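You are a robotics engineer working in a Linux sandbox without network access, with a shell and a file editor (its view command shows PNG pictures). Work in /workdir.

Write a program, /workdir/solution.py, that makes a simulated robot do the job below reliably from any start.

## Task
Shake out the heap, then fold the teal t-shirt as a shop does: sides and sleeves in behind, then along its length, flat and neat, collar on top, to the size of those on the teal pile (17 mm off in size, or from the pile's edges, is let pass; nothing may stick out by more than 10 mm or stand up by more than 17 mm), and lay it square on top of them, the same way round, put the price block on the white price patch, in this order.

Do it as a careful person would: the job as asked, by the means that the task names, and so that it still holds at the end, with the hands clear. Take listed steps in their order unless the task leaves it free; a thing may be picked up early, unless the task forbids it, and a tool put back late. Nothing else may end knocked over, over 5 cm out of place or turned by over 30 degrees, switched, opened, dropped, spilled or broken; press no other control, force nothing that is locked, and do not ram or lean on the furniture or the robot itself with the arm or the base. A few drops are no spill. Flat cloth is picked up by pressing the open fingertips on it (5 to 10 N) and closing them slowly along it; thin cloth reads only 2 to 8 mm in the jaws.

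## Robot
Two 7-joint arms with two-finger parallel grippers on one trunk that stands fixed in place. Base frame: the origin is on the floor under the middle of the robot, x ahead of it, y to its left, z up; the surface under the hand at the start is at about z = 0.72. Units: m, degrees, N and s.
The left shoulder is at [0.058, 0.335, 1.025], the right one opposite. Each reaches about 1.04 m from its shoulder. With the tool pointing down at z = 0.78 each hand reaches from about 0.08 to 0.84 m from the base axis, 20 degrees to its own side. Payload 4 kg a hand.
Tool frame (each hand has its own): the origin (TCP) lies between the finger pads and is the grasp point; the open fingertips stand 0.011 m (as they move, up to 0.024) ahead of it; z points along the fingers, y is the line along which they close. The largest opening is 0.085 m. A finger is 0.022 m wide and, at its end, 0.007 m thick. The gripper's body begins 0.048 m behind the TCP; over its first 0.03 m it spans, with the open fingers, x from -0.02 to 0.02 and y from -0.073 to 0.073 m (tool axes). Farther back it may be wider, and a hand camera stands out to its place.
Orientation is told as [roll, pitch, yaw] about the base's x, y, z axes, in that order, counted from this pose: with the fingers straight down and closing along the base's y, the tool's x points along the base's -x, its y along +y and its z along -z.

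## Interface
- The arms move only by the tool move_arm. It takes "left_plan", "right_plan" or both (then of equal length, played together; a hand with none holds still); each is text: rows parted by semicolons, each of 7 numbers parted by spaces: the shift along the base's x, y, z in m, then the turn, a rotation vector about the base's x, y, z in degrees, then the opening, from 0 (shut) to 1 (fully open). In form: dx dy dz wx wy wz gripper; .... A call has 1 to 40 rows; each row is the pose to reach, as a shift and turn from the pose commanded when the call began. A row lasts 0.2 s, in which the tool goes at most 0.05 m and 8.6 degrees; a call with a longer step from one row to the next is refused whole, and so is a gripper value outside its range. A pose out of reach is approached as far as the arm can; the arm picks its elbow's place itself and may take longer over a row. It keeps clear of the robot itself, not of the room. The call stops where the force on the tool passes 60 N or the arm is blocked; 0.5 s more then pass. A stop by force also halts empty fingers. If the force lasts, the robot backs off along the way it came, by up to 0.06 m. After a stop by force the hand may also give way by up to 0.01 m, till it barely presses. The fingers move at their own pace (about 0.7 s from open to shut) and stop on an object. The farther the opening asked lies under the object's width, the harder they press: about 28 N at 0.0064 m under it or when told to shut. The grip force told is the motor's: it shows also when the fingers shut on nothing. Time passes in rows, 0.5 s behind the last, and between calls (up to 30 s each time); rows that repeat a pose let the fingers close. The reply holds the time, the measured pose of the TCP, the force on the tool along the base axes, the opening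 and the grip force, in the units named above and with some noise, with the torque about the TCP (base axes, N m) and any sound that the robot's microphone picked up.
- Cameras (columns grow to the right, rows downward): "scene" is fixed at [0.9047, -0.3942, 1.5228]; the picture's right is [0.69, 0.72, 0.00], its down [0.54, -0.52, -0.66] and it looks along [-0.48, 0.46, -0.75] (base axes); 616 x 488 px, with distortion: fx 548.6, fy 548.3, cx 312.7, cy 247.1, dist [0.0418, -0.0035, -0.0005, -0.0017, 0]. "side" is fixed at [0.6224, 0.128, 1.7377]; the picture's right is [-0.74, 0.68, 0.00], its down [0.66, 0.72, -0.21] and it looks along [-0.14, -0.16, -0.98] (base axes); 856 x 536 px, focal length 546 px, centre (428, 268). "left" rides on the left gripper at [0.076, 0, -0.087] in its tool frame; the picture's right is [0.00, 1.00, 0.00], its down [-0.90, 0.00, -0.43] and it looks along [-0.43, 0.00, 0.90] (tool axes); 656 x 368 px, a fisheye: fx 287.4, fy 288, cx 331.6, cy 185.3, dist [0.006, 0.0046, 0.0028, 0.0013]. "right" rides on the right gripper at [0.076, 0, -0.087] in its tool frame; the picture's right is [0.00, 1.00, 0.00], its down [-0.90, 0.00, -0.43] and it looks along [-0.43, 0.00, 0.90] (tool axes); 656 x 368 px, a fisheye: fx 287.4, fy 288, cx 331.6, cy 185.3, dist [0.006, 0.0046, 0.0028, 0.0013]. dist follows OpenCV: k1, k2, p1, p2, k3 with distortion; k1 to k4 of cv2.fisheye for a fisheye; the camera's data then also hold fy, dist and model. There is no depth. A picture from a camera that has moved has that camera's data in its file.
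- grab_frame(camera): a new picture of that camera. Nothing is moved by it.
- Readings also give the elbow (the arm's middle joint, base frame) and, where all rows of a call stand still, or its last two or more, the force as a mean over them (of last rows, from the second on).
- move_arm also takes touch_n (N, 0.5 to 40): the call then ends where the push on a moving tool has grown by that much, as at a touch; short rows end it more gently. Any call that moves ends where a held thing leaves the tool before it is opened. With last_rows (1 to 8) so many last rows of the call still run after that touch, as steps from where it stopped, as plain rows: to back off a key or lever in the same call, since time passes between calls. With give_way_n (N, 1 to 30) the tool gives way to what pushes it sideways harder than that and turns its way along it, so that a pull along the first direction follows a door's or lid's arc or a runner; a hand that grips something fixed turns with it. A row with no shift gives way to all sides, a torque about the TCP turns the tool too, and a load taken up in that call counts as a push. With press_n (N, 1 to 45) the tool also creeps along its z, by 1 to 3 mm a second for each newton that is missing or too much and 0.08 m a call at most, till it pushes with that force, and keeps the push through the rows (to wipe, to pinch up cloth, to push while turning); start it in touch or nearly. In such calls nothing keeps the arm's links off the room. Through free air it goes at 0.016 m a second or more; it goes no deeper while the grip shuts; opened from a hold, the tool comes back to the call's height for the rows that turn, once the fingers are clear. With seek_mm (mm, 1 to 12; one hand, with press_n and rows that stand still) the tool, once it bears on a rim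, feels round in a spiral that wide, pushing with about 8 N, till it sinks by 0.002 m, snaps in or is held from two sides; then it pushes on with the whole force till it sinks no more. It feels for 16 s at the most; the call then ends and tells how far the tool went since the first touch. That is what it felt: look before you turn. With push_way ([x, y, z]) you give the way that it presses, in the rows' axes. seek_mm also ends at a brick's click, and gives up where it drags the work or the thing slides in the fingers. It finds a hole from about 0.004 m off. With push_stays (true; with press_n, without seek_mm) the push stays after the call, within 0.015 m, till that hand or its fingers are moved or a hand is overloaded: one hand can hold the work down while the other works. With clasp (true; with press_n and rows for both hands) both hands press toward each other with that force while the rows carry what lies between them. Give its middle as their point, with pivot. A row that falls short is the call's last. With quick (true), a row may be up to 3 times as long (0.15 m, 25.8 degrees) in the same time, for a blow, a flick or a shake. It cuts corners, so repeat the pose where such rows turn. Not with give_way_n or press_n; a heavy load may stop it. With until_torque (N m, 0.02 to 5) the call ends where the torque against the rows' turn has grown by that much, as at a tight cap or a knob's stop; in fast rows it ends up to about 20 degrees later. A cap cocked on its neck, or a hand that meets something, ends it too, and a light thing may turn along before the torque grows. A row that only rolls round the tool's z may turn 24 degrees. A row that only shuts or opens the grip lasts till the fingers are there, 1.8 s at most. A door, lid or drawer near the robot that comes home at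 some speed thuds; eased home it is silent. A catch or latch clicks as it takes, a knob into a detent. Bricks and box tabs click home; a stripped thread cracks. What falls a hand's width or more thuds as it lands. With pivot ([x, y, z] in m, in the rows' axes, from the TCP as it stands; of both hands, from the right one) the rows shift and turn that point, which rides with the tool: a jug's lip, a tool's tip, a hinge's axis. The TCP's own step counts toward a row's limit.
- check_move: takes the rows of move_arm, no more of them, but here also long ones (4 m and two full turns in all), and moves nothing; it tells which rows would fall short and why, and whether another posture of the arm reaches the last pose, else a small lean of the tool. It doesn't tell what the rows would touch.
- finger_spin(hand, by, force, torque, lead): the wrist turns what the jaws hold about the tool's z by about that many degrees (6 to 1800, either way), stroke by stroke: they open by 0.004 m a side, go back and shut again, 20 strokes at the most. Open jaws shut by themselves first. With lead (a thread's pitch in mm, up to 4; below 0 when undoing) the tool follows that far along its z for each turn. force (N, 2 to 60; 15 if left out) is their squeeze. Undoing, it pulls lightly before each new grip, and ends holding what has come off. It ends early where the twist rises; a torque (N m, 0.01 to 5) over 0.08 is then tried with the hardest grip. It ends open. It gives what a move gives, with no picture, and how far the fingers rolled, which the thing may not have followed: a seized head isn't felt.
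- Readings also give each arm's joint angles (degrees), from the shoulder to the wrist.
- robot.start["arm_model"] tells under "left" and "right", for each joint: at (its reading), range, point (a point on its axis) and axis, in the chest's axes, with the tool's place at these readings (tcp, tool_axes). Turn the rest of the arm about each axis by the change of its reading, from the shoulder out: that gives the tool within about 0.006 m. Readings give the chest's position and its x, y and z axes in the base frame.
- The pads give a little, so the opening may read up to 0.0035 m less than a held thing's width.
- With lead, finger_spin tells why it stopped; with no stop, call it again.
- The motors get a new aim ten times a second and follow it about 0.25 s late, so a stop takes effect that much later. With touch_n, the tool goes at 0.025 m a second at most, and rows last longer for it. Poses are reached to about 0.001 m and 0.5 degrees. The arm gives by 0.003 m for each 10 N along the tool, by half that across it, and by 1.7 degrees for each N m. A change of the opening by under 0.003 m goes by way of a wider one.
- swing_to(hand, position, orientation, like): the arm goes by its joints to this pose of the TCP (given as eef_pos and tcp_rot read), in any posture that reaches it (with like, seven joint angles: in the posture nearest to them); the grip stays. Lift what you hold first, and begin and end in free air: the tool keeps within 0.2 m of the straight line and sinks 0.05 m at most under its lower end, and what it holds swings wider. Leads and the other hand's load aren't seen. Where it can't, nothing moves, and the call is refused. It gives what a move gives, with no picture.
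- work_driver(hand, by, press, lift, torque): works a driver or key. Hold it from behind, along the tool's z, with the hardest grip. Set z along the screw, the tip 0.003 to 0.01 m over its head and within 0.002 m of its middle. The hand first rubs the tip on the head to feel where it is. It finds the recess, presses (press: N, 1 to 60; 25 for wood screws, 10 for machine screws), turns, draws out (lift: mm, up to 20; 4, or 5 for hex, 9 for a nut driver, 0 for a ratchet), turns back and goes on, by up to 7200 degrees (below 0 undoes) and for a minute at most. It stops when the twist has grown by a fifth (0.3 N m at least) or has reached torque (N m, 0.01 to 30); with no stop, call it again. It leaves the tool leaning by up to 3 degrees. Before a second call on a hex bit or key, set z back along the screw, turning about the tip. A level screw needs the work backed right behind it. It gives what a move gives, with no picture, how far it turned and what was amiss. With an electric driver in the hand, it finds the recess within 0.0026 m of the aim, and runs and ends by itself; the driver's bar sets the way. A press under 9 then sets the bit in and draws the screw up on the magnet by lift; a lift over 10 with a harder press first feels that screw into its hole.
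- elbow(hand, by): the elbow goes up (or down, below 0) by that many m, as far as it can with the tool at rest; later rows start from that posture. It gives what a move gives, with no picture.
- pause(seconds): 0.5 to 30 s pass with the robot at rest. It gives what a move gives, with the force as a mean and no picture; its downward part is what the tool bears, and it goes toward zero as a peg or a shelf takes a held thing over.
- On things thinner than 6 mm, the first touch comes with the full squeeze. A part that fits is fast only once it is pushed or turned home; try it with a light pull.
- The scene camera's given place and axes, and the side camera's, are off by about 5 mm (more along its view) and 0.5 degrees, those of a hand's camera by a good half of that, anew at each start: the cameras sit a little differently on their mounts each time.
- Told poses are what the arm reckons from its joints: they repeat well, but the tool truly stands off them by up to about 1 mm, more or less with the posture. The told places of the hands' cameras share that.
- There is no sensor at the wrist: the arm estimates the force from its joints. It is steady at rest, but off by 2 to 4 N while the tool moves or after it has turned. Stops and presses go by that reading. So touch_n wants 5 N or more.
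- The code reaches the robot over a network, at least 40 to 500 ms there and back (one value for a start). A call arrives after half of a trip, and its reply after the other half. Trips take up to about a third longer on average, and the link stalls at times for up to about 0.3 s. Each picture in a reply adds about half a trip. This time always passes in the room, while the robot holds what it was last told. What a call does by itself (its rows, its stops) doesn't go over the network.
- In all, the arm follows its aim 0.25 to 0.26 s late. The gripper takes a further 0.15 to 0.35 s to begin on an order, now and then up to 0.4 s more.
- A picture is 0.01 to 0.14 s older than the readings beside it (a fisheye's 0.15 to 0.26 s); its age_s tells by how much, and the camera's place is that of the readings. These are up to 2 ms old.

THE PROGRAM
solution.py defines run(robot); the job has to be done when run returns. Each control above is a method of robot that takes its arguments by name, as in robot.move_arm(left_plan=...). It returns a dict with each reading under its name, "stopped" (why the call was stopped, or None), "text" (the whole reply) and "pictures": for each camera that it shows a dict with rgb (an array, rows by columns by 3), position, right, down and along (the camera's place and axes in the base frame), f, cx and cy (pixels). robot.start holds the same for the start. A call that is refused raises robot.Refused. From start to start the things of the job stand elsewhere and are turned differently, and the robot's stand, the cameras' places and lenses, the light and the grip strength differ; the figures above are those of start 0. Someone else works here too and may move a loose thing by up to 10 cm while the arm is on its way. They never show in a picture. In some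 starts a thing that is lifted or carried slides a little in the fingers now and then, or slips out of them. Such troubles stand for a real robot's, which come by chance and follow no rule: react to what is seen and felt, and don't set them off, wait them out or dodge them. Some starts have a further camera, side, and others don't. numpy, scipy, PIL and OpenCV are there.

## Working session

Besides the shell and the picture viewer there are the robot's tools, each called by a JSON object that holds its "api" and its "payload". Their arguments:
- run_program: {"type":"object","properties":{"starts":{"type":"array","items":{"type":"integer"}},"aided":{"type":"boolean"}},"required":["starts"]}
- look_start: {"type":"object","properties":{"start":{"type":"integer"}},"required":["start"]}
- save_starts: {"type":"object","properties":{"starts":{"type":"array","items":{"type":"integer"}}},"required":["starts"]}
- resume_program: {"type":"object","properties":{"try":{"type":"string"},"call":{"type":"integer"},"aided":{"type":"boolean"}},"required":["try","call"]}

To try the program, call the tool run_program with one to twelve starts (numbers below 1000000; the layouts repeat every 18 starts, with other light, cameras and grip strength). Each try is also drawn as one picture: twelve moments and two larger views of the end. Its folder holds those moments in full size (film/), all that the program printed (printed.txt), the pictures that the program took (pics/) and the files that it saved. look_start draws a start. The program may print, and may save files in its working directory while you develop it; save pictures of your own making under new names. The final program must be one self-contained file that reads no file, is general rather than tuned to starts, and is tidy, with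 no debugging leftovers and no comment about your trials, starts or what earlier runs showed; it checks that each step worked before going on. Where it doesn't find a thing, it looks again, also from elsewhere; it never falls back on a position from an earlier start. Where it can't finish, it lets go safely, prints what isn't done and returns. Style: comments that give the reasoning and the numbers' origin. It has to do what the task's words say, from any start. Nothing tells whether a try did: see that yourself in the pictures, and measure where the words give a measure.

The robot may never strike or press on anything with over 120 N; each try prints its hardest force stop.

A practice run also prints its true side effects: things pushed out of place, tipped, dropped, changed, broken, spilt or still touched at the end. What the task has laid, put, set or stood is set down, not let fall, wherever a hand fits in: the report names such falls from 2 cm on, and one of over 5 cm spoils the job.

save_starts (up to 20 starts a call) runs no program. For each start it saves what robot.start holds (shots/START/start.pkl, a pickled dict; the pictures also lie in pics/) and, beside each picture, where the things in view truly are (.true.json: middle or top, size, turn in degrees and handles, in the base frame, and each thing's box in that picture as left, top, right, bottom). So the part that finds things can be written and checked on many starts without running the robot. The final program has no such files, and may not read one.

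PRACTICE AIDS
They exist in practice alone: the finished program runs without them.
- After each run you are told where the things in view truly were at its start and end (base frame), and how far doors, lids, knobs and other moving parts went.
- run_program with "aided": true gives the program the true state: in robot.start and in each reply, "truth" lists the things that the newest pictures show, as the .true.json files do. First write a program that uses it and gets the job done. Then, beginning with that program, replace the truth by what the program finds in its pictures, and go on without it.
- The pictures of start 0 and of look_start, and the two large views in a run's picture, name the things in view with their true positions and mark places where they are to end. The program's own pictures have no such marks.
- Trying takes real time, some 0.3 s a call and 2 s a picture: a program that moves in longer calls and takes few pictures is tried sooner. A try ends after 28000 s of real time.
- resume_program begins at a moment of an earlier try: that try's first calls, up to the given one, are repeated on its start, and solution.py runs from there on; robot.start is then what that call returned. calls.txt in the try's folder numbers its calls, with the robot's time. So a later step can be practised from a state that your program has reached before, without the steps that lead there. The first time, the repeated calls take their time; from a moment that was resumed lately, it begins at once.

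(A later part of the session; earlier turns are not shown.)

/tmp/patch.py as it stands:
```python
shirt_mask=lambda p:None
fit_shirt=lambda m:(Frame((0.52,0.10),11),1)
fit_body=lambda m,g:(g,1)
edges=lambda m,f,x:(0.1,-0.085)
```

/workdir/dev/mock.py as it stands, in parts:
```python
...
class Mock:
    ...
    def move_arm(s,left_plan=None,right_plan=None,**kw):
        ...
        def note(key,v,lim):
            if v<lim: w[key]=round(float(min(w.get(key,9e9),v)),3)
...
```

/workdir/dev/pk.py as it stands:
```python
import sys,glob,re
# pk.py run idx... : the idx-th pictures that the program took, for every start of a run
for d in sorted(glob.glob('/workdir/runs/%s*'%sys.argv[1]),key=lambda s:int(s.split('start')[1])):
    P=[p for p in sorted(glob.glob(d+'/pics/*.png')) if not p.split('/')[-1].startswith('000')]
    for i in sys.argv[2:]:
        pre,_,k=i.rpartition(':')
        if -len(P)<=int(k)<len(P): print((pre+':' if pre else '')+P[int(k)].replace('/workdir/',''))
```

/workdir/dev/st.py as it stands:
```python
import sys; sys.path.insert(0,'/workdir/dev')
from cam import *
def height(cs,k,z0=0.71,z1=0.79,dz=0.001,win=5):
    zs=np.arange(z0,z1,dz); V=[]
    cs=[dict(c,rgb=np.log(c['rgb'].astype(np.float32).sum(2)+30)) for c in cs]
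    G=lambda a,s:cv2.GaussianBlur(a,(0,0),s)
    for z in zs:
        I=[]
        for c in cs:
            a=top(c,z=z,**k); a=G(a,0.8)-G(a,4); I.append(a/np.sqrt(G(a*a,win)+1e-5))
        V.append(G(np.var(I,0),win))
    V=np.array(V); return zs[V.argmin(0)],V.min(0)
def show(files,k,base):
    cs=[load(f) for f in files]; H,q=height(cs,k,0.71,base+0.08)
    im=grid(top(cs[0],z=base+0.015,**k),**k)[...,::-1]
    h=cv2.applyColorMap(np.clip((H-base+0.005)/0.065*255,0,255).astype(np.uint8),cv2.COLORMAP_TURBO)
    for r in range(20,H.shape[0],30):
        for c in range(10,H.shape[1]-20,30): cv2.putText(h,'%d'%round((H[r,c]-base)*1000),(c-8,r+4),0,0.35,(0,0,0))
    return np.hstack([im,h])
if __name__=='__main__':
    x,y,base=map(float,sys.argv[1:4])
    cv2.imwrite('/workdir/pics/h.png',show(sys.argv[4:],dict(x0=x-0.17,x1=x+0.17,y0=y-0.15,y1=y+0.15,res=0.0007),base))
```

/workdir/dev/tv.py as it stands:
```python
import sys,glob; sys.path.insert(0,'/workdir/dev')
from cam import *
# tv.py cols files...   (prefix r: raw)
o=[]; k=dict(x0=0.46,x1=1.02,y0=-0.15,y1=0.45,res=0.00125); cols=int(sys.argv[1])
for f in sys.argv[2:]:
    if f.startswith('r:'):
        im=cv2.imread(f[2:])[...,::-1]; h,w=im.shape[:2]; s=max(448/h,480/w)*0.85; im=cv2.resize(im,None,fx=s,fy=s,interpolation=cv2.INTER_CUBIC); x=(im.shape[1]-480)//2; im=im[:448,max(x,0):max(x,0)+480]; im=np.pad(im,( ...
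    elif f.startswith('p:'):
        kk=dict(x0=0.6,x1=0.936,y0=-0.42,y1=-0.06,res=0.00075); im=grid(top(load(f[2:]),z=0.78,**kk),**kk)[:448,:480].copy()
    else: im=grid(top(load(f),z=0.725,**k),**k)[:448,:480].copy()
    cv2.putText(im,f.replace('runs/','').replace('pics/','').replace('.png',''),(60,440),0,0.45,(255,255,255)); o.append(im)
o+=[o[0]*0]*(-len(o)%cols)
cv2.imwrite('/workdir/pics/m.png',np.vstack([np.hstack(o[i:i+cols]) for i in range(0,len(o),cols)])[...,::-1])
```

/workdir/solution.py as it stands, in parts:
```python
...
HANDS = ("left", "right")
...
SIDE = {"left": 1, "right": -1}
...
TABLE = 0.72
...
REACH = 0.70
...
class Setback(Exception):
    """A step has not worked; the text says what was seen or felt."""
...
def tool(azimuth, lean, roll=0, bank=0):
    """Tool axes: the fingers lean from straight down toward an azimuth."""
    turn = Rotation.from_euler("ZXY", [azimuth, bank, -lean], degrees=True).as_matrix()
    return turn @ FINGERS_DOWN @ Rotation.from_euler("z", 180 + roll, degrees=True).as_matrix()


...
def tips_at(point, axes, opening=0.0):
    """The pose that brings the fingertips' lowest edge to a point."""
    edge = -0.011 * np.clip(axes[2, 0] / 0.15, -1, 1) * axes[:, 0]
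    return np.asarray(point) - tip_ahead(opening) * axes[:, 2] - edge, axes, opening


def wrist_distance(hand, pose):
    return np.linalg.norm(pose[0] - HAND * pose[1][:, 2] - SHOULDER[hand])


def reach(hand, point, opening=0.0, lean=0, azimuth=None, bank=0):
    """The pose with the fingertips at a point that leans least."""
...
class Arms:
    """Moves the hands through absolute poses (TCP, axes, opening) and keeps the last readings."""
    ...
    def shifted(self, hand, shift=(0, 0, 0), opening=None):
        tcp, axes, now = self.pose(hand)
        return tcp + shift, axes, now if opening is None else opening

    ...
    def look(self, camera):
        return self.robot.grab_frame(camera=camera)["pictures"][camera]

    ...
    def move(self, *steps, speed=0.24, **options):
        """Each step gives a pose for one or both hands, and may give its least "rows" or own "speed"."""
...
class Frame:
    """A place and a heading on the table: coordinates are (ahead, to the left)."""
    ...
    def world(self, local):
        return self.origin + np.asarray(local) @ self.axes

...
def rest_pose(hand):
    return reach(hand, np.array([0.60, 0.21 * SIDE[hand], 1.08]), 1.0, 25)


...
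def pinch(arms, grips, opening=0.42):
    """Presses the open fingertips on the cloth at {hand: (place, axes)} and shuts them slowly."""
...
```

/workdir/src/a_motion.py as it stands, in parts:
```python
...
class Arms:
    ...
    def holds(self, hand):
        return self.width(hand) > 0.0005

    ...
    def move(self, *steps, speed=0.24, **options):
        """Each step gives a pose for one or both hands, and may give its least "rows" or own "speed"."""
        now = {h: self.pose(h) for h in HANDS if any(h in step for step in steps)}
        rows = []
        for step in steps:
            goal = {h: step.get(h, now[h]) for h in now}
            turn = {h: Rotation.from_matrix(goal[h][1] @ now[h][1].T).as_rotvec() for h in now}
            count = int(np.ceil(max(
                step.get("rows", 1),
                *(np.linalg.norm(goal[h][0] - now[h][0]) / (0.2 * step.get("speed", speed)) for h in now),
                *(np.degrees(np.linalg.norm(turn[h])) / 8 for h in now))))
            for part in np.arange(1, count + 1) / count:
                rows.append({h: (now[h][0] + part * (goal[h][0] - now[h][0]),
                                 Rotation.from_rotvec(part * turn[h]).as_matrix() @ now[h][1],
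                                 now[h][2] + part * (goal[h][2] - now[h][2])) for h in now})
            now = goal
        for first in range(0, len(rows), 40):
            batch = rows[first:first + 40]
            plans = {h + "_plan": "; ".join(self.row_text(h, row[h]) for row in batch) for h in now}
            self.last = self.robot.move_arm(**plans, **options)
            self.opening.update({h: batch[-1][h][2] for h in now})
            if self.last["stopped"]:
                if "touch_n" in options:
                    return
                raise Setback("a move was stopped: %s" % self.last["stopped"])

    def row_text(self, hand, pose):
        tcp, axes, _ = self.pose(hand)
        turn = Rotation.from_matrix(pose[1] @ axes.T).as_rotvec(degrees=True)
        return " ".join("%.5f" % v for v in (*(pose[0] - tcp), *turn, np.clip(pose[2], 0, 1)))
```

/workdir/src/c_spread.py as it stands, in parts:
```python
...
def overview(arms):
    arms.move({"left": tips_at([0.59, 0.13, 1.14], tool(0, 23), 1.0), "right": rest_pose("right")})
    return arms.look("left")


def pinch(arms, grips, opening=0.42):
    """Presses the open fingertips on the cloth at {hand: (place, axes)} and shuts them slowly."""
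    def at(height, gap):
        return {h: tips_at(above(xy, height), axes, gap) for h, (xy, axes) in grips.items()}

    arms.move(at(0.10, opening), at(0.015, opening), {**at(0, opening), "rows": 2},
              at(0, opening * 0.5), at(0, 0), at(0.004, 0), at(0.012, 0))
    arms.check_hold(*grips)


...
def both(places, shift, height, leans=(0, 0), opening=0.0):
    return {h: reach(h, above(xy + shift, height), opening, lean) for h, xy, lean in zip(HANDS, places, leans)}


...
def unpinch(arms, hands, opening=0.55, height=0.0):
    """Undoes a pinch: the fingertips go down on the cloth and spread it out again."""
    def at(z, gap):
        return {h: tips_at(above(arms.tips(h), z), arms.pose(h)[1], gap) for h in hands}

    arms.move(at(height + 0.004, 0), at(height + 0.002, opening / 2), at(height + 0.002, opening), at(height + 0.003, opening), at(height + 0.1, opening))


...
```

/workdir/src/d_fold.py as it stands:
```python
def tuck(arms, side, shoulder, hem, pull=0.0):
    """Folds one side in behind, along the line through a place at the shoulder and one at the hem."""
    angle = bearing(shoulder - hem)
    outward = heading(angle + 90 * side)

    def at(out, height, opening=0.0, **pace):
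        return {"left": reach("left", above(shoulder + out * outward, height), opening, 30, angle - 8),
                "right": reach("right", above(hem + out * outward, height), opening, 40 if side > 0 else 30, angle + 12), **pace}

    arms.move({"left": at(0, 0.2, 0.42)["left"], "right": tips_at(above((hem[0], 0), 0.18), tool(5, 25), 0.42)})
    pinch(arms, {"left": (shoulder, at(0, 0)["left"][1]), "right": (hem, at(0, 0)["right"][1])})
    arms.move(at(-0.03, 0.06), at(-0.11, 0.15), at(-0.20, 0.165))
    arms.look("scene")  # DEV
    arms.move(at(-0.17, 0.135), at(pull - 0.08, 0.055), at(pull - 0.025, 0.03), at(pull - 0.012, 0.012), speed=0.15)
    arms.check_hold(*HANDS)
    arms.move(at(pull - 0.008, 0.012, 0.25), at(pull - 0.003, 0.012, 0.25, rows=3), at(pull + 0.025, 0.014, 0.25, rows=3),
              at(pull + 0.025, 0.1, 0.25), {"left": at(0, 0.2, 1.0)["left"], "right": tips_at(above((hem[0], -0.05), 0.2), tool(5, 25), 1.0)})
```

View /workdir/pics/m.png

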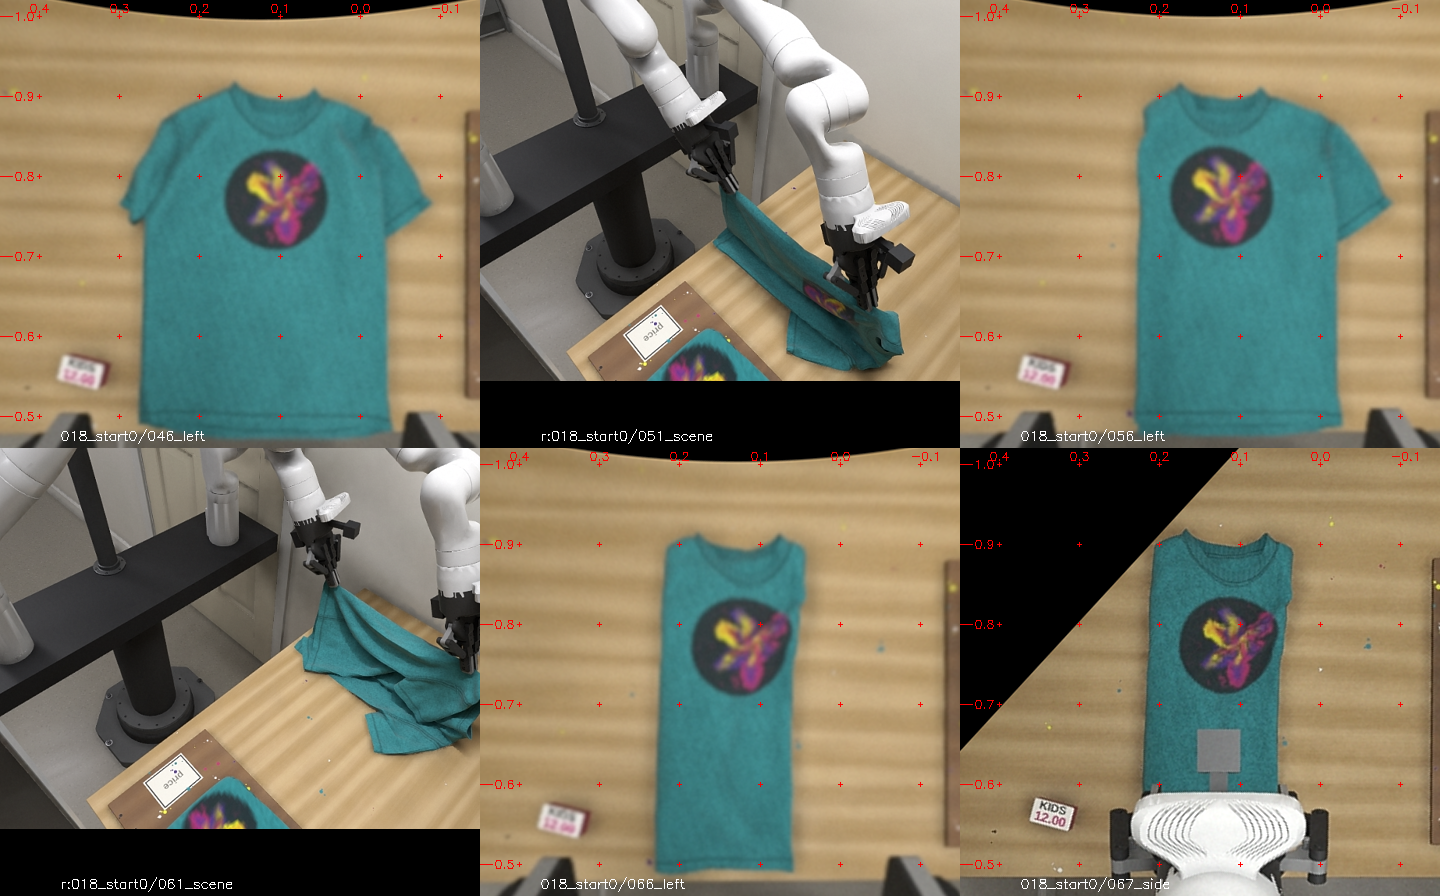

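```bash
cd /workdir; cat > src/e_lay.py <<'E'
def abreast(frame, half, ahead, z, pitch, opening=0.0, leans=(16, 16)):
    """Poses for both hands side by side on a line across a frame, the jaws closing along it."""
    poses = {}
    for hand, least in zip(HANDS, leans):
        point = np.append(frame.world((ahead, SIDE[hand] * half)), z)
        for lean in range(least, 60):
            poses[hand] = tips_at(point, tool(frame.angle + 90, -SIDE[hand] * lean, bank=-pitch), opening)
            if wrist_distance(hand, poses[hand]) < REACH:
                break
        else:
            raise Setback("a place is out of the %s arm's reach" % hand)
    return poses


def carry(arms, fold, half, pile, top, peel):
    near = Frame(pile.world((-0.229 / 2 + 0.012, 0)), pile.angle)
    L = (26, 14)
    grips = abreast(fold, half, 0, TABLE, 0, leans=L)
    arms.move(abreast(fold, half + 0.06, -0.06, TABLE + 0.2, 0, 0.55, L))
    pinch(arms, {h: (fold.world((0, SIDE[h] * half)), grips[h][1]) for h in HANDS}, 0.55)
    if peel:
        arms.move(*(abreast(fold, half, x, TABLE + z, p, leans=L) for x, z, p in ((0.02, 0.05, 5), (0.1, 0.10, 30), (0.2, 0.17, 45), (0.22, 0.24, 55), (0.2, 0.31, 55))), speed=0.15)
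    else:
        arms.move(abreast(fold, half, 0, TABLE + 0.13, 0, leans=L), abreast(fold, half, 0, TABLE + 0.31, 20, leans=L))
    arms.look("scene")
    L = (30, 4)
    arms.move(abreast(near, half, 0.245, top + 0.26, 58, leans=L), {**abreast(near, half, 0.245, top + 0.245, 58, leans=L), "rows": 3})
    arms.look("left")
    arms.move(*(abreast(near, half, x, top + z, p, leans=L) for x, z, p in ((0.24, 0.195, 58), (0.13, 0.10, 48))), speed=0.15)
    arms.look("left")
    arms.move(*(abreast(near, half, x, top + z, p, leans=L) for x, z, p in ((0.04, 0.035, 45), (0.014, 0.008, 45))), speed=0.15)
    arms.move(*({**abreast(near, half, x, top + z, 45, 0.3, L), "rows": n} for x, z, n in ((0.011, 0.011, 2), (0.008, 0.011, 2), (-0.03, 0.011, 4), (-0.045, 0.12, 1))))


def pile_views(arms, pile):
    arms.move({"left": reach("left", np.array([0.62, 0.1, 0.95]), 1.0, 50)}, {"left": rest_pose("left"), "right": tips_at([0.64, pile.origin[1] + 0.05, 1.0], tool(0, 25), 1.0)})
    first = arms.look("right")
    arms.move({"right": arms.shifted("right", (0, -0.1, 0))})
    return first, arms.look("right")


E
cat > src/y_main.py <<'E'
def main(robot):
    arms = Arms(robot)
    pile = Frame((0.751, -0.254), 1)
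    fold = Frame((0.912 - 0.228, 0.143), -2)
    carry(arms, fold, 0.081 - 0.03, pile, 0.771, True)
    pile_views(arms, pile)
E
cat src/[a-z]_*.py > solution.py;RESUME=1 python3 dev/mock.py 3 /tmp/patch.py; tail -3 runs/018_start0/calls.txt
```

```text
call 2 ['carry:500', 'pinch:364'] rows 11 {'arms': 0.039} {'left': [4, 63, 10, 63, -40, 63, -66], 'right': [22, 73, -21, 37, 2, 60, 61]}
call 3 ['main:526', 'carry:502'] rows 16 {'arms': 0.026} {'left': [-6, 45, -11, 69, -57, 26, -29], 'right': [34, 55, 6, 44, 23, 29, 47]}
46 142.8 s move_arm
47 143.0 s grab_frame
48 143.4 s grab_frameTraceback (most recent call last):
  File "/workdir/dev/mock.py", line 56, in <module>
    g.get('main',g['run'])(m); builtins.print('mock ok, t',m.t,'calls',m.n,*[t for i,t in enumerate(m.trace) if not i or t.split(':')[1]!=m.trace[i-1].split(':')[1]])
    ~~~~~~~~~~~~~~~~~~~~~~^^^
  File "solution.py", line 526, in main
    carry(arms, fold, 0.081 - 0.03, pile, 0.771, True)
    ~~~~~^^^^^^^^^^^^^^^^^^^^^^^^^^^^^^^^^^^^^^^^^^^^^
  File "solution.py", line 507, in carry
    arms.move(abreast(near, half, 0.245, top + 0.26, 58, leans=L), {**abreast(near, half, 0.245, top + 0.245, 58, leans=L), "rows": 3})
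              ~~~~~~~^^^^^^^^^^^^^^^^^^^^^^^^^^^^^^^^^^^^^^^^^^^^
  File "solution.py", line 491, in abreast
    raise Setback("a place is out of the %s arm's reach" % hand)
sol.Setback: a place is out of the left arm's reach
```

```bash
cd /workdir; python3 - <<'E'
s=open('src/e_lay.py').read()
s=s.replace("0.26, 58,","0.26, 68,").replace("0.245, 58,","0.245, 68,").replace("0.195, 58)","0.195, 64)")
open('src/e_lay.py','w').write(s)
E
cat src/[a-z]_*.py > solution.py;RESUME=1 python3 dev/mock.py 3 /tmp/patch.py
cat > dev/cv.sh <<'E'
#!/bin/bash
# cv.sh run : carry views
cd /workdir; d=$(ls -d runs/$1*|head -1); cut -d@ -f1 $d/log.txt | grep -v "^#.*pile_views" | cut -c1-200; tail -1 $d/log.txt
python3 dev/tv.py 3 $(python3 dev/pk.py $1 r:0 r:1 r:2); python3 dev/st.py ${2:-0.751} ${3:--0.254} 0.771 $(python3 dev/pk.py $1 -2 -1)
python3 -c "
import cv2,numpy as np
a,b=cv2.imread('pics/m.png')[:380],cv2.imread('pics/h.png'); a=cv2.resize(a,None,fx=b.shape[1]/a.shape[1],fy=b.shape[1]/a.shape[1],interpolation=cv2.INTER_AREA); cv2.imwrite('pics/m.png',np.vstack([a,b]))"
E
chmod +x dev/cv.sh
```

```text
call 2 ['carry:500', 'pinch:364'] rows 11 {'arms': 0.039} {'left': [4, 63, 10, 63, -40, 63, -66], 'right': [22, 73, -21, 37, 2, 60, 61]}
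call 3 ['main:526', 'carry:502'] rows 16 {'arms': 0.026} {'left': [-6, 45, -11, 69, -57, 26, -29], 'right': [34, 55, 6, 44, 23, 29, 47]}
call 5 ['main:526', 'carry:507'] rows 12 {'arms': 0.018, 'post': 0.029} {'left': [40, 63, 19, 45, -73, 5, -45], 'right': [9, 42, 16, 87, 32, -21, 51]}
call 7 ['main:526', 'carry:509'] rows 7 {'arms': 0.017, 'post': 0.029} {'left': [43, 59, 13, 64, -76, 7, -47], 'right': [5, 41, 7, 101, 40, -13, 48]}
call 9 ['main:526', 'carry:511'] rows 6 {'arms': 0.017} {'left': [27, 64, -31, 84, -44, -28, -56], 'right': [15, 47, 21, 122, 26, -37, 58]}
call 10 ['main:526', 'carry:512'] rows 11 {'arms': 0.017} {'left': [31, 48, -29, 92, -62, -27, -48], 'right': [15, 25, 20, 130, 34, -23, 55]}
call 11 ['main:527', 'pile_views:516'] rows 26 {'arms': 0.037} {'left': [29, 17, 23, 84, -10, 56, 8], 'right': [32, 26, 26, 86, -9, 45, -7]}
mock ok, t 25.7 calls 14 1:0.6/0.6 2:0.0/0.0 10:0.3/0.3 11:1.0/1.0
```

{"api": "resume_program", "payload": {"try": "runs/018_start0", "call": 47, "aided": true}}

```text
start 0: the program ran to its end; ended at 178 s after 14 calls; force stops 0; side effects: none; picture: runs/019_start0/film.png
truly, at the start (base frame, m): teal t-shirt middle [0.745, 0.146, 0.752], its own corners (two of the hem, then the upper outer ends) [[0.666, 0.141, 0.721], [0.738, 0.151, 0.721], [0.794, 0.048, 0.721], [0.69, 0.223, 0.721]], the middle of its top edge [0.829, 0.124, 0.725], 20% lying open; price block middle [0.563, 0.337, 0.735], turned -105.0 degrees; white price patch top [0.568, -0.25, 0.729], turned -90.0 degrees; market board middle [0.703, -0.251, 0.724], turned -90.0 degrees; folded teal t-shirt middle [0.751, -0.254, 0.76], turned -89.0 degrees; folded teal t-shirt middle [0.749, -0.251, 0.739], turned -92.0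 degrees
truly, at the end (base frame, m): teal t-shirt middle [0.752, -0.242, 0.787], its own corners (two of the hem, then the upper outer ends) [[0.835, -0.145, 0.779], [0.819, -0.255, 0.776], [0.809, -0.196, 0.792], [0.799, -0.263, 0.775]], the middle of its top edge [0.862, -0.256, 0.772], 28% lying open; price block middle [0.563, 0.337, 0.735], turned -105.0 degrees; white price patch top [0.568, -0.25, 0.729], turned -90.0 degrees; folded teal t-shirt middle [0.751, -0.254, 0.76], turned -89.0 degrees; folded teal t-shirt middle [0.749, -0.251, 0.739], turned -92.0 degrees; market board middle [0.703, -0.251, 0.724], turned -90.0 degrees; bottle of white paint middle [0.837, -0.48, 1.179], turned -99.0 degrees; bottle cap middle [0.837, -0.48, 1.256], turned -99.0 degrees
```

```bash
cd /workdir; dev/cv.sh 019
```

```text
#1 move_ carry real 257 t 146.5  | l [0.628, 0.256, 0.944] w46.4 g0 F[-2, 3, -3] | r [0.62, 0.04, 0.943] w47.3 g0 F[-2, -1, 1] 
#2 move_ carry/pinch real 316 t 155.0  | l [0.686, 0.194, 0.758] w7.6 g16 F[0, 4, -4] | r [0.683, 0.095, 0.758] w3.2 g28 F[-2, -2, 0] 
#3 move_ carry real 356 t 159.1  | l [0.864, 0.188, 1.045] w6.7 g14 F[-1, 5, -3] | r [0.862, 0.09, 1.044] w3.2 g28 F[-3, 0, 0] 
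#4 look scene carry ([[0.863, 0.214, 0.849], [0.868, 0.142, 0.863], [0.923, 0.193, 0.895], [0.875, 0.129, 0.891]], 'neck', [0.908, 0.131, 0.842], 'top', 1.046, 'open', 0.12)
#5 move_ carry real 395 t 162.6  | l [0.868, -0.199, 1.026] w6.7 g14 F[-2, 4, -3] | r [0.871, -0.302, 1.026] w3.2 g28 F[-2, 1, -2] 
#6 look left carry ([[0.883, -0.175, 0.833], [0.883, -0.251, 0.848], [0.929, -0.199, 0.882], [0.886, -0.259, 0.876]], 'neck', [0.922, -0.261, 0.832], 'top', 1.029, 'open', 0.12)
#7 move_ carry real 425 t 165.2  | l [0.759, -0.2, 0.888] w6.3 g14 F[-1, 3, -4] | r [0.762, -0.304, 0.887] w3.2 g28 F[-2, -1, -1] 
#8 look left carry ([[0.85, -0.16, 0.753], [0.855, -0.251, 0.773], [0.866, -0.194, 0.774], [0.837, -0.257, 0.776]], 'neck', [0.876, -0.256, 0.732], 'top', 0.887, 'open', 0.18)
#9 move_ carry real 455 t 167.6  | l [0.644, -0.202, 0.799] w6.7 g14 F[1, 3, -1] | r [0.647, -0.305, 0.797] w3.2 g27 F[0, 1, 0] 
#10 move_ carry real 476 t 170.5  | l [0.583, -0.202, 0.907] w26.0 g0 F[-2, 4, -3] | r [0.586, -0.306, 0.907] w25.2 g0 F[-2, 0, 0] 
#14 look right pile_views ([[0.835, -0.145, 0.779], [0.819, -0.255, 0.776], [0.809, -0.196, 0.792], [0.799, -0.263, 0.775]], 'neck', [0.862, -0.256, 0.772], 'top', 0.82, 'open', 0.28)
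```

View /workdir/pics/m.png

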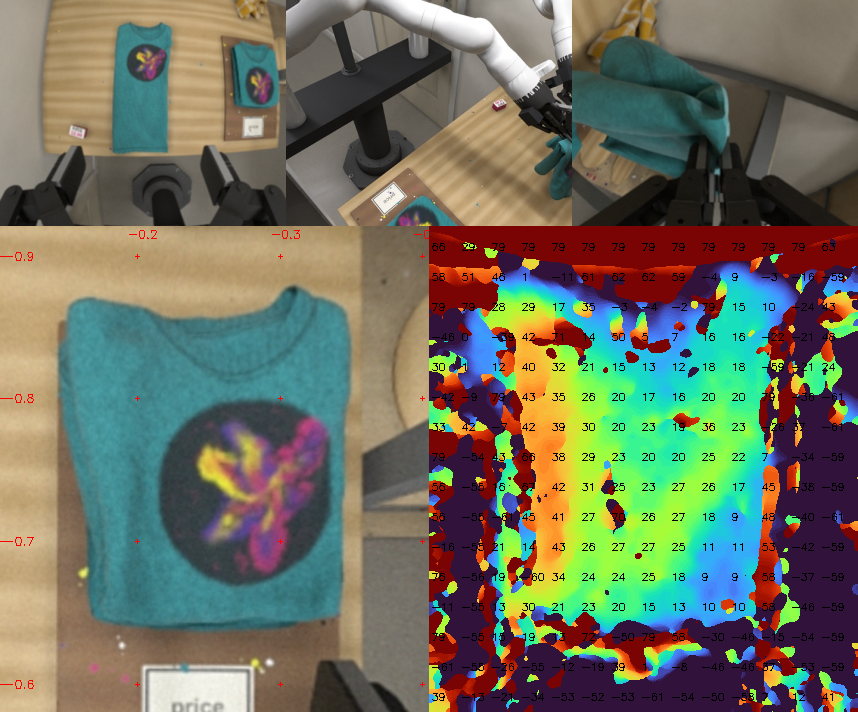

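```bash
cd /workdir; cat > src/y_main.py <<'E'
def st(arms, x=0.64, y=0.14):
    arms.move({"left": tips_at([x, y + 0.05, 1.0], tool(0, 28), 1.0)}); arms.look("left")
    arms.move({"left": arms.shifted("left", (0, -0.1, 0))}); arms.look("left")
def main(robot):
    arms = Arms(robot)
    st(arms)
    steps = []
    for x in (0.56, 0.595, 0.68, 0.715):
        y = 0.227 - (x - 0.5) * 0.03 - 0.008
        P = lambda z: {"left": tips_at([x, y, TABLE + z], tool(90, -10), 0.7)}
        steps += [P(0.035), P(-0.003), P(-0.003), P(0.035)]
    arms.move({"left": tips_at([0.56, 0.2, 0.85], tool(90, -10), 0.7)}, *steps[:-1])
    arms.move(steps[-1], P(0.1))
    st(arms)
E
cat src/[a-z]_*.py > solution.py;RESUME=1 python3 dev/mock.py 3 /tmp/patch.py
cat > dev/sv.py <<'E'
import sys; sys.path.insert(0,'/workdir/dev')
from st import *
f=sys.argv[1:]; k=dict(x0=0.48,x1=0.96,y0=-0.01,y1=0.26,res=0.0009)
cv2.imwrite('/workdir/pics/m.png',np.hstack([show(f[i:i+2],k,0.72) for i in range(0,len(f),2)]))
E
```

```text
mock ok, t 13.999999999999998 calls 10 1:1.0/1.0 5:0.7/1.0 7:1.0/1.0
```

{"api": "resume_program", "payload": {"try": "runs/018_start0", "call": 47, "aided": true}}

```text
start 0: the program ran to its end; ended at 151 s after 5 calls; force stops 0; side effects: none; picture: runs/020_start0/film.png
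truly, at the start (base frame, m): teal t-shirt middle [0.745, 0.146, 0.752], its own corners (two of the hem, then the upper outer ends) [[0.666, 0.141, 0.721], [0.738, 0.151, 0.721], [0.794, 0.048, 0.721], [0.69, 0.223, 0.721]], the middle of its top edge [0.829, 0.124, 0.725], 20% lying open; price block middle [0.563, 0.337, 0.735], turned -105.0 degrees; white price patch top [0.568, -0.25, 0.729], turned -90.0 degrees; market board middle [0.703, -0.251, 0.724], turned -90.0 degrees; folded teal t-shirt middle [0.751, -0.254, 0.76], turned -89.0 degrees; folded teal t-shirt middle [0.749, -0.251, 0.739], turned -92.0 degrees
truly, at the end (base frame, m): teal t-shirt middle [0.72, 0.149, 0.73], its own corners (two of the hem, then the upper outer ends) [[0.5, 0.183, 0.722], [0.511, 0.146, 0.722], [0.83, 0.194, 0.726], [0.802, 0.095, 0.721]], the middle of its top edge [0.9, 0.125, 0.722], 48% lying open; price block middle [0.563, 0.337, 0.735], turned -105.0 degrees; white price patch top [0.568, -0.25, 0.729], turned -90.0 degrees; folded teal t-shirt middle [0.751, -0.254, 0.76], turned -89.0 degrees; folded teal t-shirt middle [0.749, -0.251, 0.739], turned -92.0 degrees; market board middle [0.703, -0.251, 0.724], turned -90.0 degrees
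ERR Setback('a move was stopped: stopped in row 21 (left hand): the held thing left the tool; the commanded pose is now the measured one')
```

```bash
cd /workdir; cut -d@ -f1 runs/020_start0/log.txt | sed -n '4,5p;$p'; python3 dev/sv.py $(python3 dev/pk.py 020 -4 -3 -2 -1)
```

```text
#4 look left st ([[0.497, 0.183, 0.722], [0.511, 0.144, 0.722], [0.831, 0.193, 0.726], [0.802, 0.095, 0.721]], 'neck', [0.901, 0.124, 0.722], 'top', 0.752, 'open', 0.48)
#5 move_  real 20 t 151.0 STOP stopped in row 21 (left hand): the held thing left the tool; the commanded pose is now the measured one | l [0.57, 0.209, 0.773] w59.6 g0 F[-2, 4, -3] | r [0.606, -0.209, 1.094] w85.3 g0 F[-1, 0, 0] 
```

View /workdir/pics/m.png

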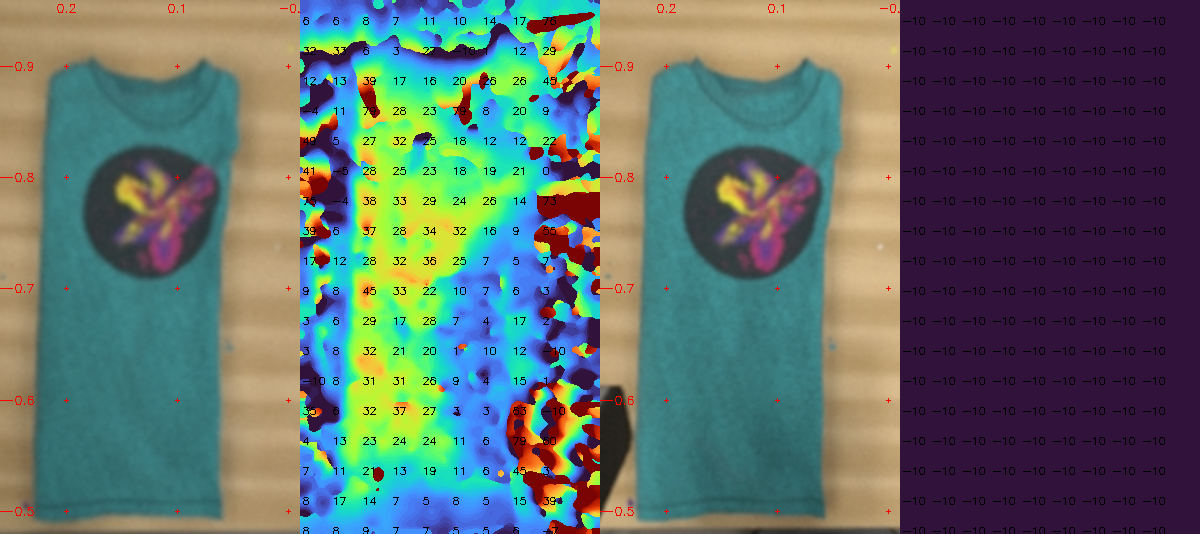

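```bash
cd /workdir; python3 - <<'E'
s=open('src/a_motion.py').read()
i=s.index("        for first in range(0, len(rows), 40):"); j=s.index("    def row_text")
s=s[:i]+'''        while rows:
            done = min(len(rows), 40)
            plans = {h + "_plan": "; ".join(self.row_text(h, row[h]) for row in rows[:done]) for h in now}
            self.last = self.robot.move_arm(**plans, **options)
            stop = self.last["stopped"] or ""
            row = re.search(r"row (\\d+)", stop)
            done = max(1, min(done, int(row[1]))) if row else done
            self.opening.update({h: rows[done - 1][h][2] for h in now})
            rows = rows[done:]
            # Cloth that open fingers have only pressed on is also told as leaving the tool.
            if "left the tool" in stop and all(self.opening[h] > 0 or self.holds(h) for h in now):
                continue
            if stop and "touch_n" in options:
                return
            if stop:
                raise Setback("a move was %s" % stop)

'''+s[j:]
s=s.replace("import cv2\n","import re\n\nimport cv2\n",1)
open('src/a_motion.py','w').write(s)
E
cat src/[a-z]_*.py > solution.py;RESUME=1 python3 dev/mock.py 3 /tmp/patch.py
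```

```text
mock ok, t 13.999999999999998 calls 10 1:1.0/1.0 5:0.7/1.0 7:1.0/1.0
```

{"api": "resume_program", "payload": {"try": "runs/018_start0", "call": 47, "aided": true}}

```text
start 0: the program ran to its end; ended at 162 s after 11 calls; force stops 0; side effects: none; picture: runs/021_start0/film.png
truly, at the start (base frame, m): teal t-shirt middle [0.745, 0.146, 0.752], its own corners (two of the hem, then the upper outer ends) [[0.666, 0.141, 0.721], [0.738, 0.151, 0.721], [0.794, 0.048, 0.721], [0.69, 0.223, 0.721]], the middle of its top edge [0.829, 0.124, 0.725], 20% lying open; price block middle [0.563, 0.337, 0.735], turned -105.0 degrees; white price patch top [0.568, -0.25, 0.729], turned -90.0 degrees; market board middle [0.703, -0.251, 0.724], turned -90.0 degrees; folded teal t-shirt middle [0.751, -0.254, 0.76], turned -89.0 degrees; folded teal t-shirt middle [0.749, -0.251, 0.739], turned -92.0 degrees
truly, at the end (base frame, m): teal t-shirt middle [0.722, 0.151, 0.73], its own corners (two of the hem, then the upper outer ends) [[0.501, 0.186, 0.722], [0.516, 0.15, 0.722], [0.829, 0.194, 0.727], [0.802, 0.095, 0.721]], the middle of its top edge [0.9, 0.128, 0.722], 47% lying open; price block middle [0.563, 0.337, 0.735], turned -105.0 degrees; white price patch top [0.568, -0.25, 0.729], turned -90.0 degrees; folded teal t-shirt middle [0.751, -0.254, 0.76], turned -89.0 degrees; folded teal t-shirt middle [0.749, -0.251, 0.739], turned -92.0 degrees; market board middle [0.703, -0.251, 0.724], turned -90.0 degrees
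```

```bash
cd /workdir; cut -d@ -f1 runs/021_start0/log.txt | grep '^#' | sed -n '4,$p' | cut -c1-150; python3 dev/sv.py $(python3 dev/pk.py 021 -4 -3 -2 -1)
```

```text
#4 look left st ([[0.497, 0.183, 0.722], [0.511, 0.144, 0.722], [0.831, 0.193, 0.726], [0.802, 0.095, 0.721]], 'neck', [0.901, 0.124, 0.722], 'top', 0
#5 move_  real 21 t 151.8 STOP stopped in row 21 (left hand): the held thing left the tool; the commanded pose is now the measured one | l [0.572, 0.2
#6 move_  real 37 t 154.4  | l [0.717, 0.205, 0.744] w60.5 g2 F[0, 4, 4] | r [0.605, -0.209, 1.095] w85.3 g0 F[-1, -1, 1] 
#7 move_  real 44 t 155.7  | l [0.713, 0.204, 0.834] w59.6 g0 F[-1, 3, -5] | r [0.606, -0.209, 1.094] w85.3 g0 F[-1, -1, 0] 
#8 move_ st real 48 t 159.7  | l [0.645, 0.19, 1.014] w85.3 g0 F[0, 3, -4] | r [0.605, -0.209, 1.095] w85.3 g0 F[-2, -1, 0] 
#9 look left st ([[0.501, 0.186, 0.722], [0.516, 0.15, 0.722], [0.829, 0.194, 0.727], [0.802, 0.095, 0.721]], 'neck', [0.9, 0.128, 0.722], 'top', 0.75
#10 move_ st real 52 t 162.0  | l [0.646, 0.09, 1.014] w85.3 g0 F[-1, 2, -4] | r [0.605, -0.209, 1.095] w85.3 g0 F[-2, 0, 0] 
#11 look left st ([[0.501, 0.186, 0.722], [0.516, 0.15, 0.722], [0.829, 0.194, 0.727], [0.802, 0.095, 0.721]], 'neck', [0.9, 0.128, 0.722], 'top', 0.7
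```

View /workdir/pics/m.png

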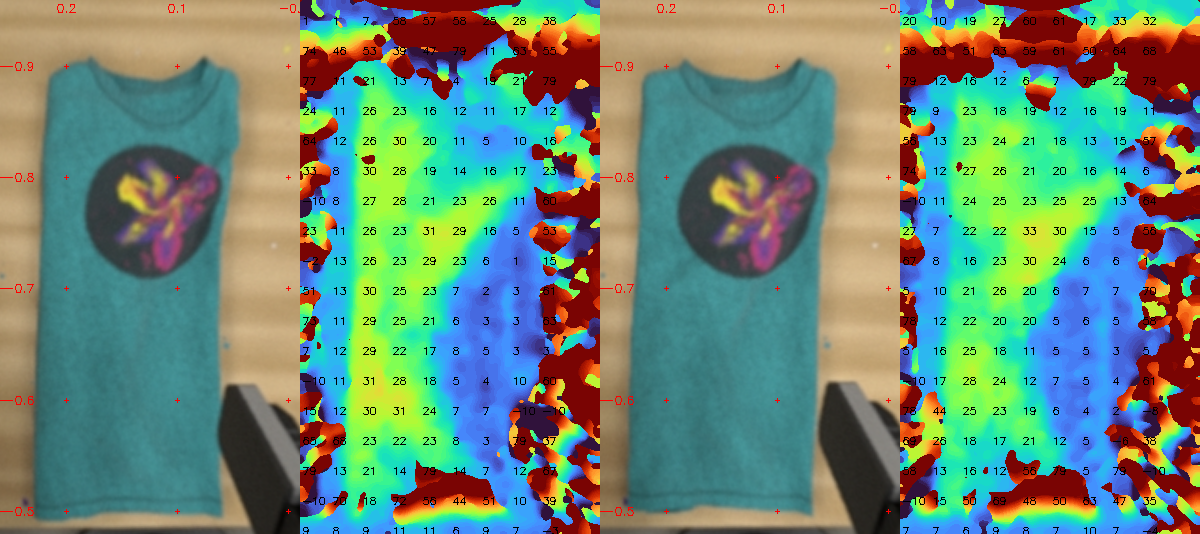

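```bash
cd /workdir; P=runs/013_start0/pics; python3 dev/sv.py $P/052_left.png $P/054_left.png $P/065_left.png $P/068_left.png; python3 dev/st.py 0.751 -0.254 0.771 $P/084_right.png $P/086_right.png; python3 -c "
import cv2,numpy as np
a,b=cv2.imread('pics/m.png'),cv2.imread('pics/h.png'); b=np.pad(b,((0,0),(0,a.shape[1]-b.shape[1]),(0,0))); cv2.imwrite('pics/m.png',np.vstack([a,b]))"
```

```text
(no output)
```

View /workdir/pics/m.png

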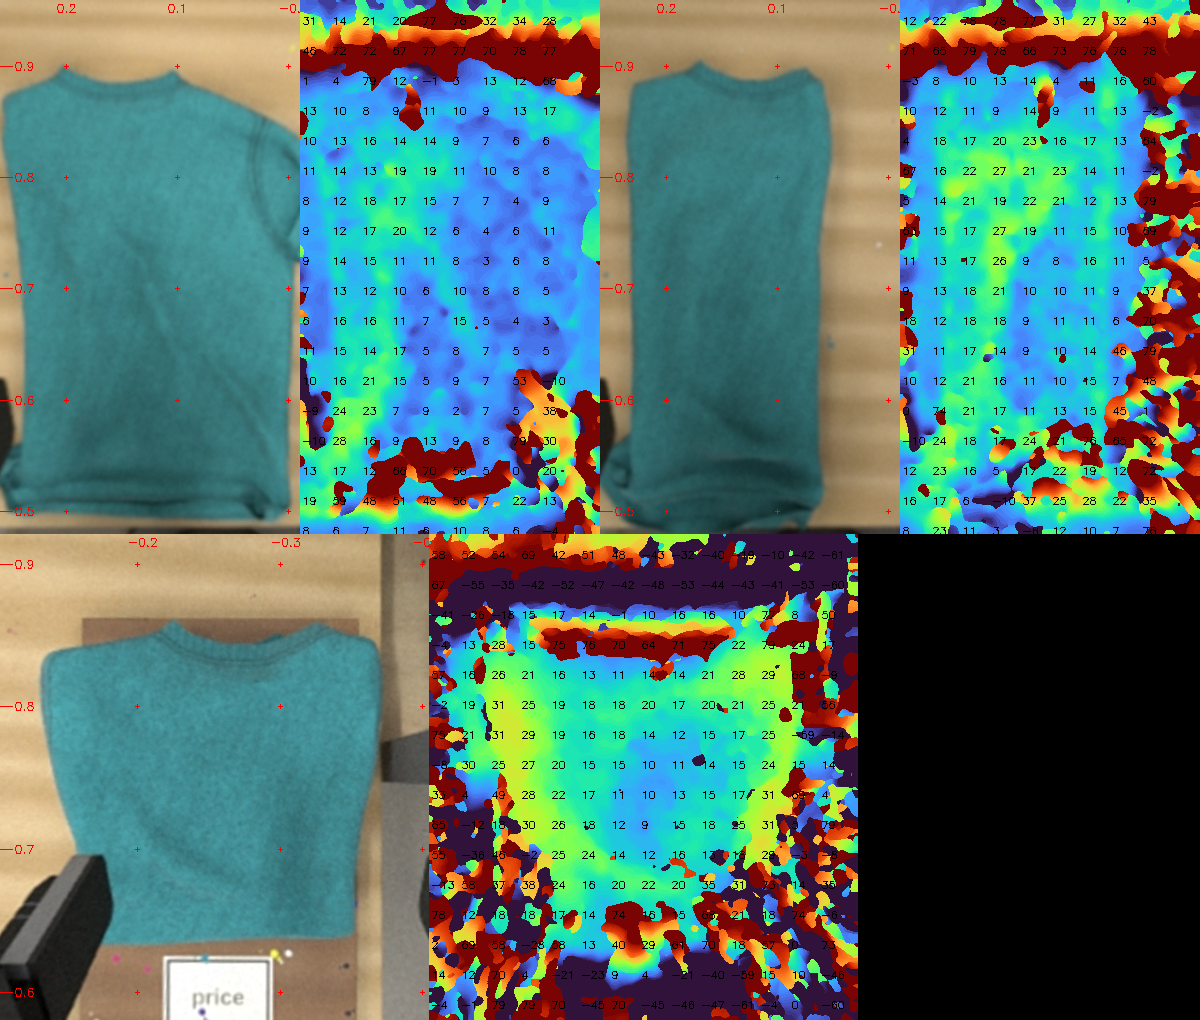

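```bash
cd /workdir; grep -n "def pinch" -A14 dev/base.py dev/vis.py | cut -c1-220; python3 - <<'E'
s=open('src/c_spread.py').read()
s=s.replace('''{**at(0, opening), "rows": 2},
              at(0, opening * 0.5), at(0, 0), at(0.004, 0), at(0.012, 0))''','''{**at(-0.003, opening), "rows": 2}, at(-0.003, opening),
              at(-0.003, opening * 0.5), at(-0.003, 0), at(-0.003, 0), at(0.002, 0), at(0.012, 0))''')
open('src/c_spread.py','w').write(s)
s=open('src/d_fold.py').read()
s=s.replace("at(-0.20, 0.165)","at(-0.18, 0.17)").replace("at(-0.17, 0.135)","at(-0.16, 0.135)")
open('src/d_fold.py','w').write(s)
open('src/y_main.py','w').write('''def st(arms, x=0.66, y=0.11):
    arms.move({"left": tips_at([x, y + 0.05, 1.0], tool(0, 28), 1.0)}); arms.look("left")
    arms.move({"left": arms.shifted("left", (0, -0.1, 0))}); arms.look("left")
def main(robot):
    arms = Arms(robot)
    arms.opening = {h: 0 for h in HANDS}
    half = 0.125 - 0.006
    places = np.array([(0, 0.10 + half), (0, 0.10 - half)])
    def at(x, z, lean=30):
        return both(places, np.array([x, 0]), z, (lean, lean))
    arms.move(at(0.43, 0.42, 15), at(0.43, 0.24, 15), at(0.55, 0.14, 20), at(0.70, 0.06, 50), at(0.88, 0.045, 55), at(0.89, 0.012, 50))
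    unpinch(arms, HANDS)
    mask = shirt_mask(overview(arms))
    shirt, q = fit_body(mask, Frame((0.51, 0.10), 0))
    note(shirt.origin, shirt.angle, q, [np.round(edges(mask, shirt, x), 3) for x in (0.035, 0.1, 0.2)])
    tuck(arms, 1, *shirt.world([(0.36, 0.083), (0.05, 0.083)]), 0.01)
    mask = shirt_mask(overview(arms))
    note([np.round(edges(mask, shirt, x), 3) for x in (0.035, 0.1, 0.2, 0.3, 0.355)])
    tuck(arms, -1, *shirt.world([(x, edges(mask, shirt, x)[0] - 0.174) for x in (0.36, 0.05)]), 0.01)
    mask = shirt_mask(overview(arms))
    note([np.round(edges(mask, shirt, x), 3) for x in (0.035, 0.1, 0.2, 0.3, 0.355)])
    st(arms)
''')
E
cat src/[a-z]_*.py > solution.py;RESUME=1 python3 dev/mock.py 3 /tmp/patch.py
```

```text
dev/base.py:87:def pinch(a,tg,op=0.5):
dev/base.py-88-    st0={};st1={};st2={};st3={}
dev/base.py-89-    for h,(xy,R) in tg.items():
dev/base.py-90-        tip=np.array([xy[0],xy[1],TZ]); p=tip-0.021*R[:,2]+[0,0,0.011*abs(R[2,0])]
dev/base.py-91-        st0[h]=(p+[0,0,0.1],R,op); st1[h]=(p+[0,0,0.015],R,op); st2[h]=(p-[0,0,0.01],R,op); st3[h]=(None,None,0)
dev/base.py-92-    a.go(st0,st1,tag='hover')
dev/base.py-93-    a.go(st2,touch_n=6,tag='touch')
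dev/base.py-94-    a.go({**st3,'n':6},press_n=7,tag='close'); print(a.last['text'])
dev/base.py-95-import builtins
dev/base.py-96-def print(*a):
dev/base.py-97-    if __name__=='base': return builtins.print(*a)
dev/base.py-98-    with open('log.txt','a') as f: builtins.print(*a,file=f)
dev/base.py-99-def at(h,p,least=0,g=None,roll=0): return (np.array(p,float),nat(h,p,least,roll),g)
dev/base.py-100-def run(robot):
dev/base.py-101-    import traceback,warnings; warnings.simplefilter('ignore')
--
dev/base.py:109:def pinch(a,tg,op=0.45,z=TZ+0.0005,hover=0.08):
dev/base.py-110-    S=lambda dz,g:{h:(tcp(xy,z+dz,R,g),R,g) for h,(xy,R) in tg.items()}
dev/base.py-111-    a.go(S(hover,op),S(0.015,op),{**S(0,op),'n':2},S(0,op*0.66),S(0,op*0.33),S(0,0),S(0.002,0),tag='pinch')
dev/base.py-112-def inset(c,u,v,a,b):
dev/base.py-113-    c=np.array(c[:2]); u=np.array(u[:2])-c; u/=np.linalg.norm(u); n=np.array([-u[1],u[0]]); n*=np.sign(n@(np.array(v[:2])-c)); return c+a*u+b*n
dev/base.py-114-def overview(a):
dev/base.py-115-    a.go({'left':at('left',[0.6,0.2,1.1],25,1),'right':at('right',[0.58,-0.05,1.1],25,1)}); return a.look('left')
dev/base.py-116-def fold(a,tg,hz=0.6,zend=0.012,wipe=0.03,op=0.45,n=8):
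dev/base.py-117-    """tg: hand->(from xy,to xy,R,R_end)"""
dev/base.py-118-    pinch(a,{h:(v[0],v[2]) for h,v in tg.items()},op=op)
dev/base.py-119-    steps=[]
dev/base.py-120-    for i in range(1,n+1):
dev/base.py-121-        t=np.pi*i/n; st={}
dev/base.py-122-        for h,(p,q,R,R1) in tg.items():
dev/base.py-123-            p=np.array(p);q=np.array(q); u=(1-np.cos(t))/2; Rm=Slerp([0,1],Rot.from_matrix([R,R1]))(i/n).as_matrix()
--
dev/vis.py:28:def pinch(a,tg,op=0.45,z=TZ+0.0005,hover=0.08):
dev/vis.py-29-    S=lambda dz,g:{h:(tcp(xy,z+dz,R,g),R,g) for h,(xy,R) in tg.items()}
dev/vis.py-30-    a.go(S(hover,op),S(0.015,op),{**S(0,op),'n':2},*[S(-0.0003*(i%2),op*(1-i/6)) for i in range(1,7)],{**S(0.001,0),'n':4},tag='pinch')
dev/vis.py-31-def stereo(a,h,x,y,z=0.95):
dev/vis.py-32-    for dy in (-0.05,0.05):
dev/vis.py-33-        a.go({h:([x-0.03,y+dy,z],tool(0,25),1)}); c=a.look(h)
dev/vis.py-34-    return c
call 15 ['main:549', 'tuck:482'] rows 7 {'arms': 0.02} {'left': [10, 57, 5, 45, -5, 48, 2], 'right': [54, 49, -4, 62, 31, 50, -60]}
call 17 ['main:549', 'tuck:484'] rows 11 {'arms': 0.027} {'left': [27, 74, 13, 40, -4, 34, -17], 'right': [53, 50, 16, 101, 42, 6, -75]}
mock ok, t 42.50000000000001 calls 24 1:0.0/0.0 2:0.6/0.6 3:1.0/1.0 5:0.4/0.4 6:0.0/0.0 10:1.0/1.0 13:0.4/0.4 14:0.0/0.0 18:1.0/1.0
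```

{"api": "resume_program", "payload": {"try": "runs/017_start0", "call": 27, "aided": true}}

```text
start 0: the program ran to its end; ended at 145 s after 24 calls; force stops 0; side effects: none; picture: runs/022_start0/film.png
truly, at the start (base frame, m): teal t-shirt middle [0.745, 0.146, 0.752], its own corners (two of the hem, then the upper outer ends) [[0.666, 0.141, 0.721], [0.738, 0.151, 0.721], [0.794, 0.048, 0.721], [0.69, 0.223, 0.721]], the middle of its top edge [0.829, 0.124, 0.725], 20% lying open; price block middle [0.563, 0.337, 0.735], turned -105.0 degrees; white price patch top [0.568, -0.25, 0.729], turned -90.0 degrees; market board middle [0.703, -0.251, 0.724], turned -90.0 degrees; folded teal t-shirt middle [0.751, -0.254, 0.76], turned -89.0 degrees; folded teal t-shirt middle [0.749, -0.251, 0.739], turned -92.0 degrees
truly, at the end (base frame, m): teal t-shirt middle [0.738, 0.133, 0.728], its own corners (two of the hem, then the upper outer ends) [[0.525, 0.17, 0.722], [0.511, 0.099, 0.721], [0.824, 0.182, 0.725], [0.842, 0.119, 0.721]], the middle of its top edge [0.925, 0.124, 0.722], 52% lying open; price block middle [0.563, 0.337, 0.735], turned -105.0 degrees; white price patch top [0.568, -0.25, 0.729], turned -90.0 degrees; folded teal t-shirt middle [0.751, -0.254, 0.76], turned -89.0 degrees; folded teal t-shirt middle [0.749, -0.251, 0.739], turned -92.0 degrees; market board middle [0.703, -0.251, 0.724], turned -90.0 degrees
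```

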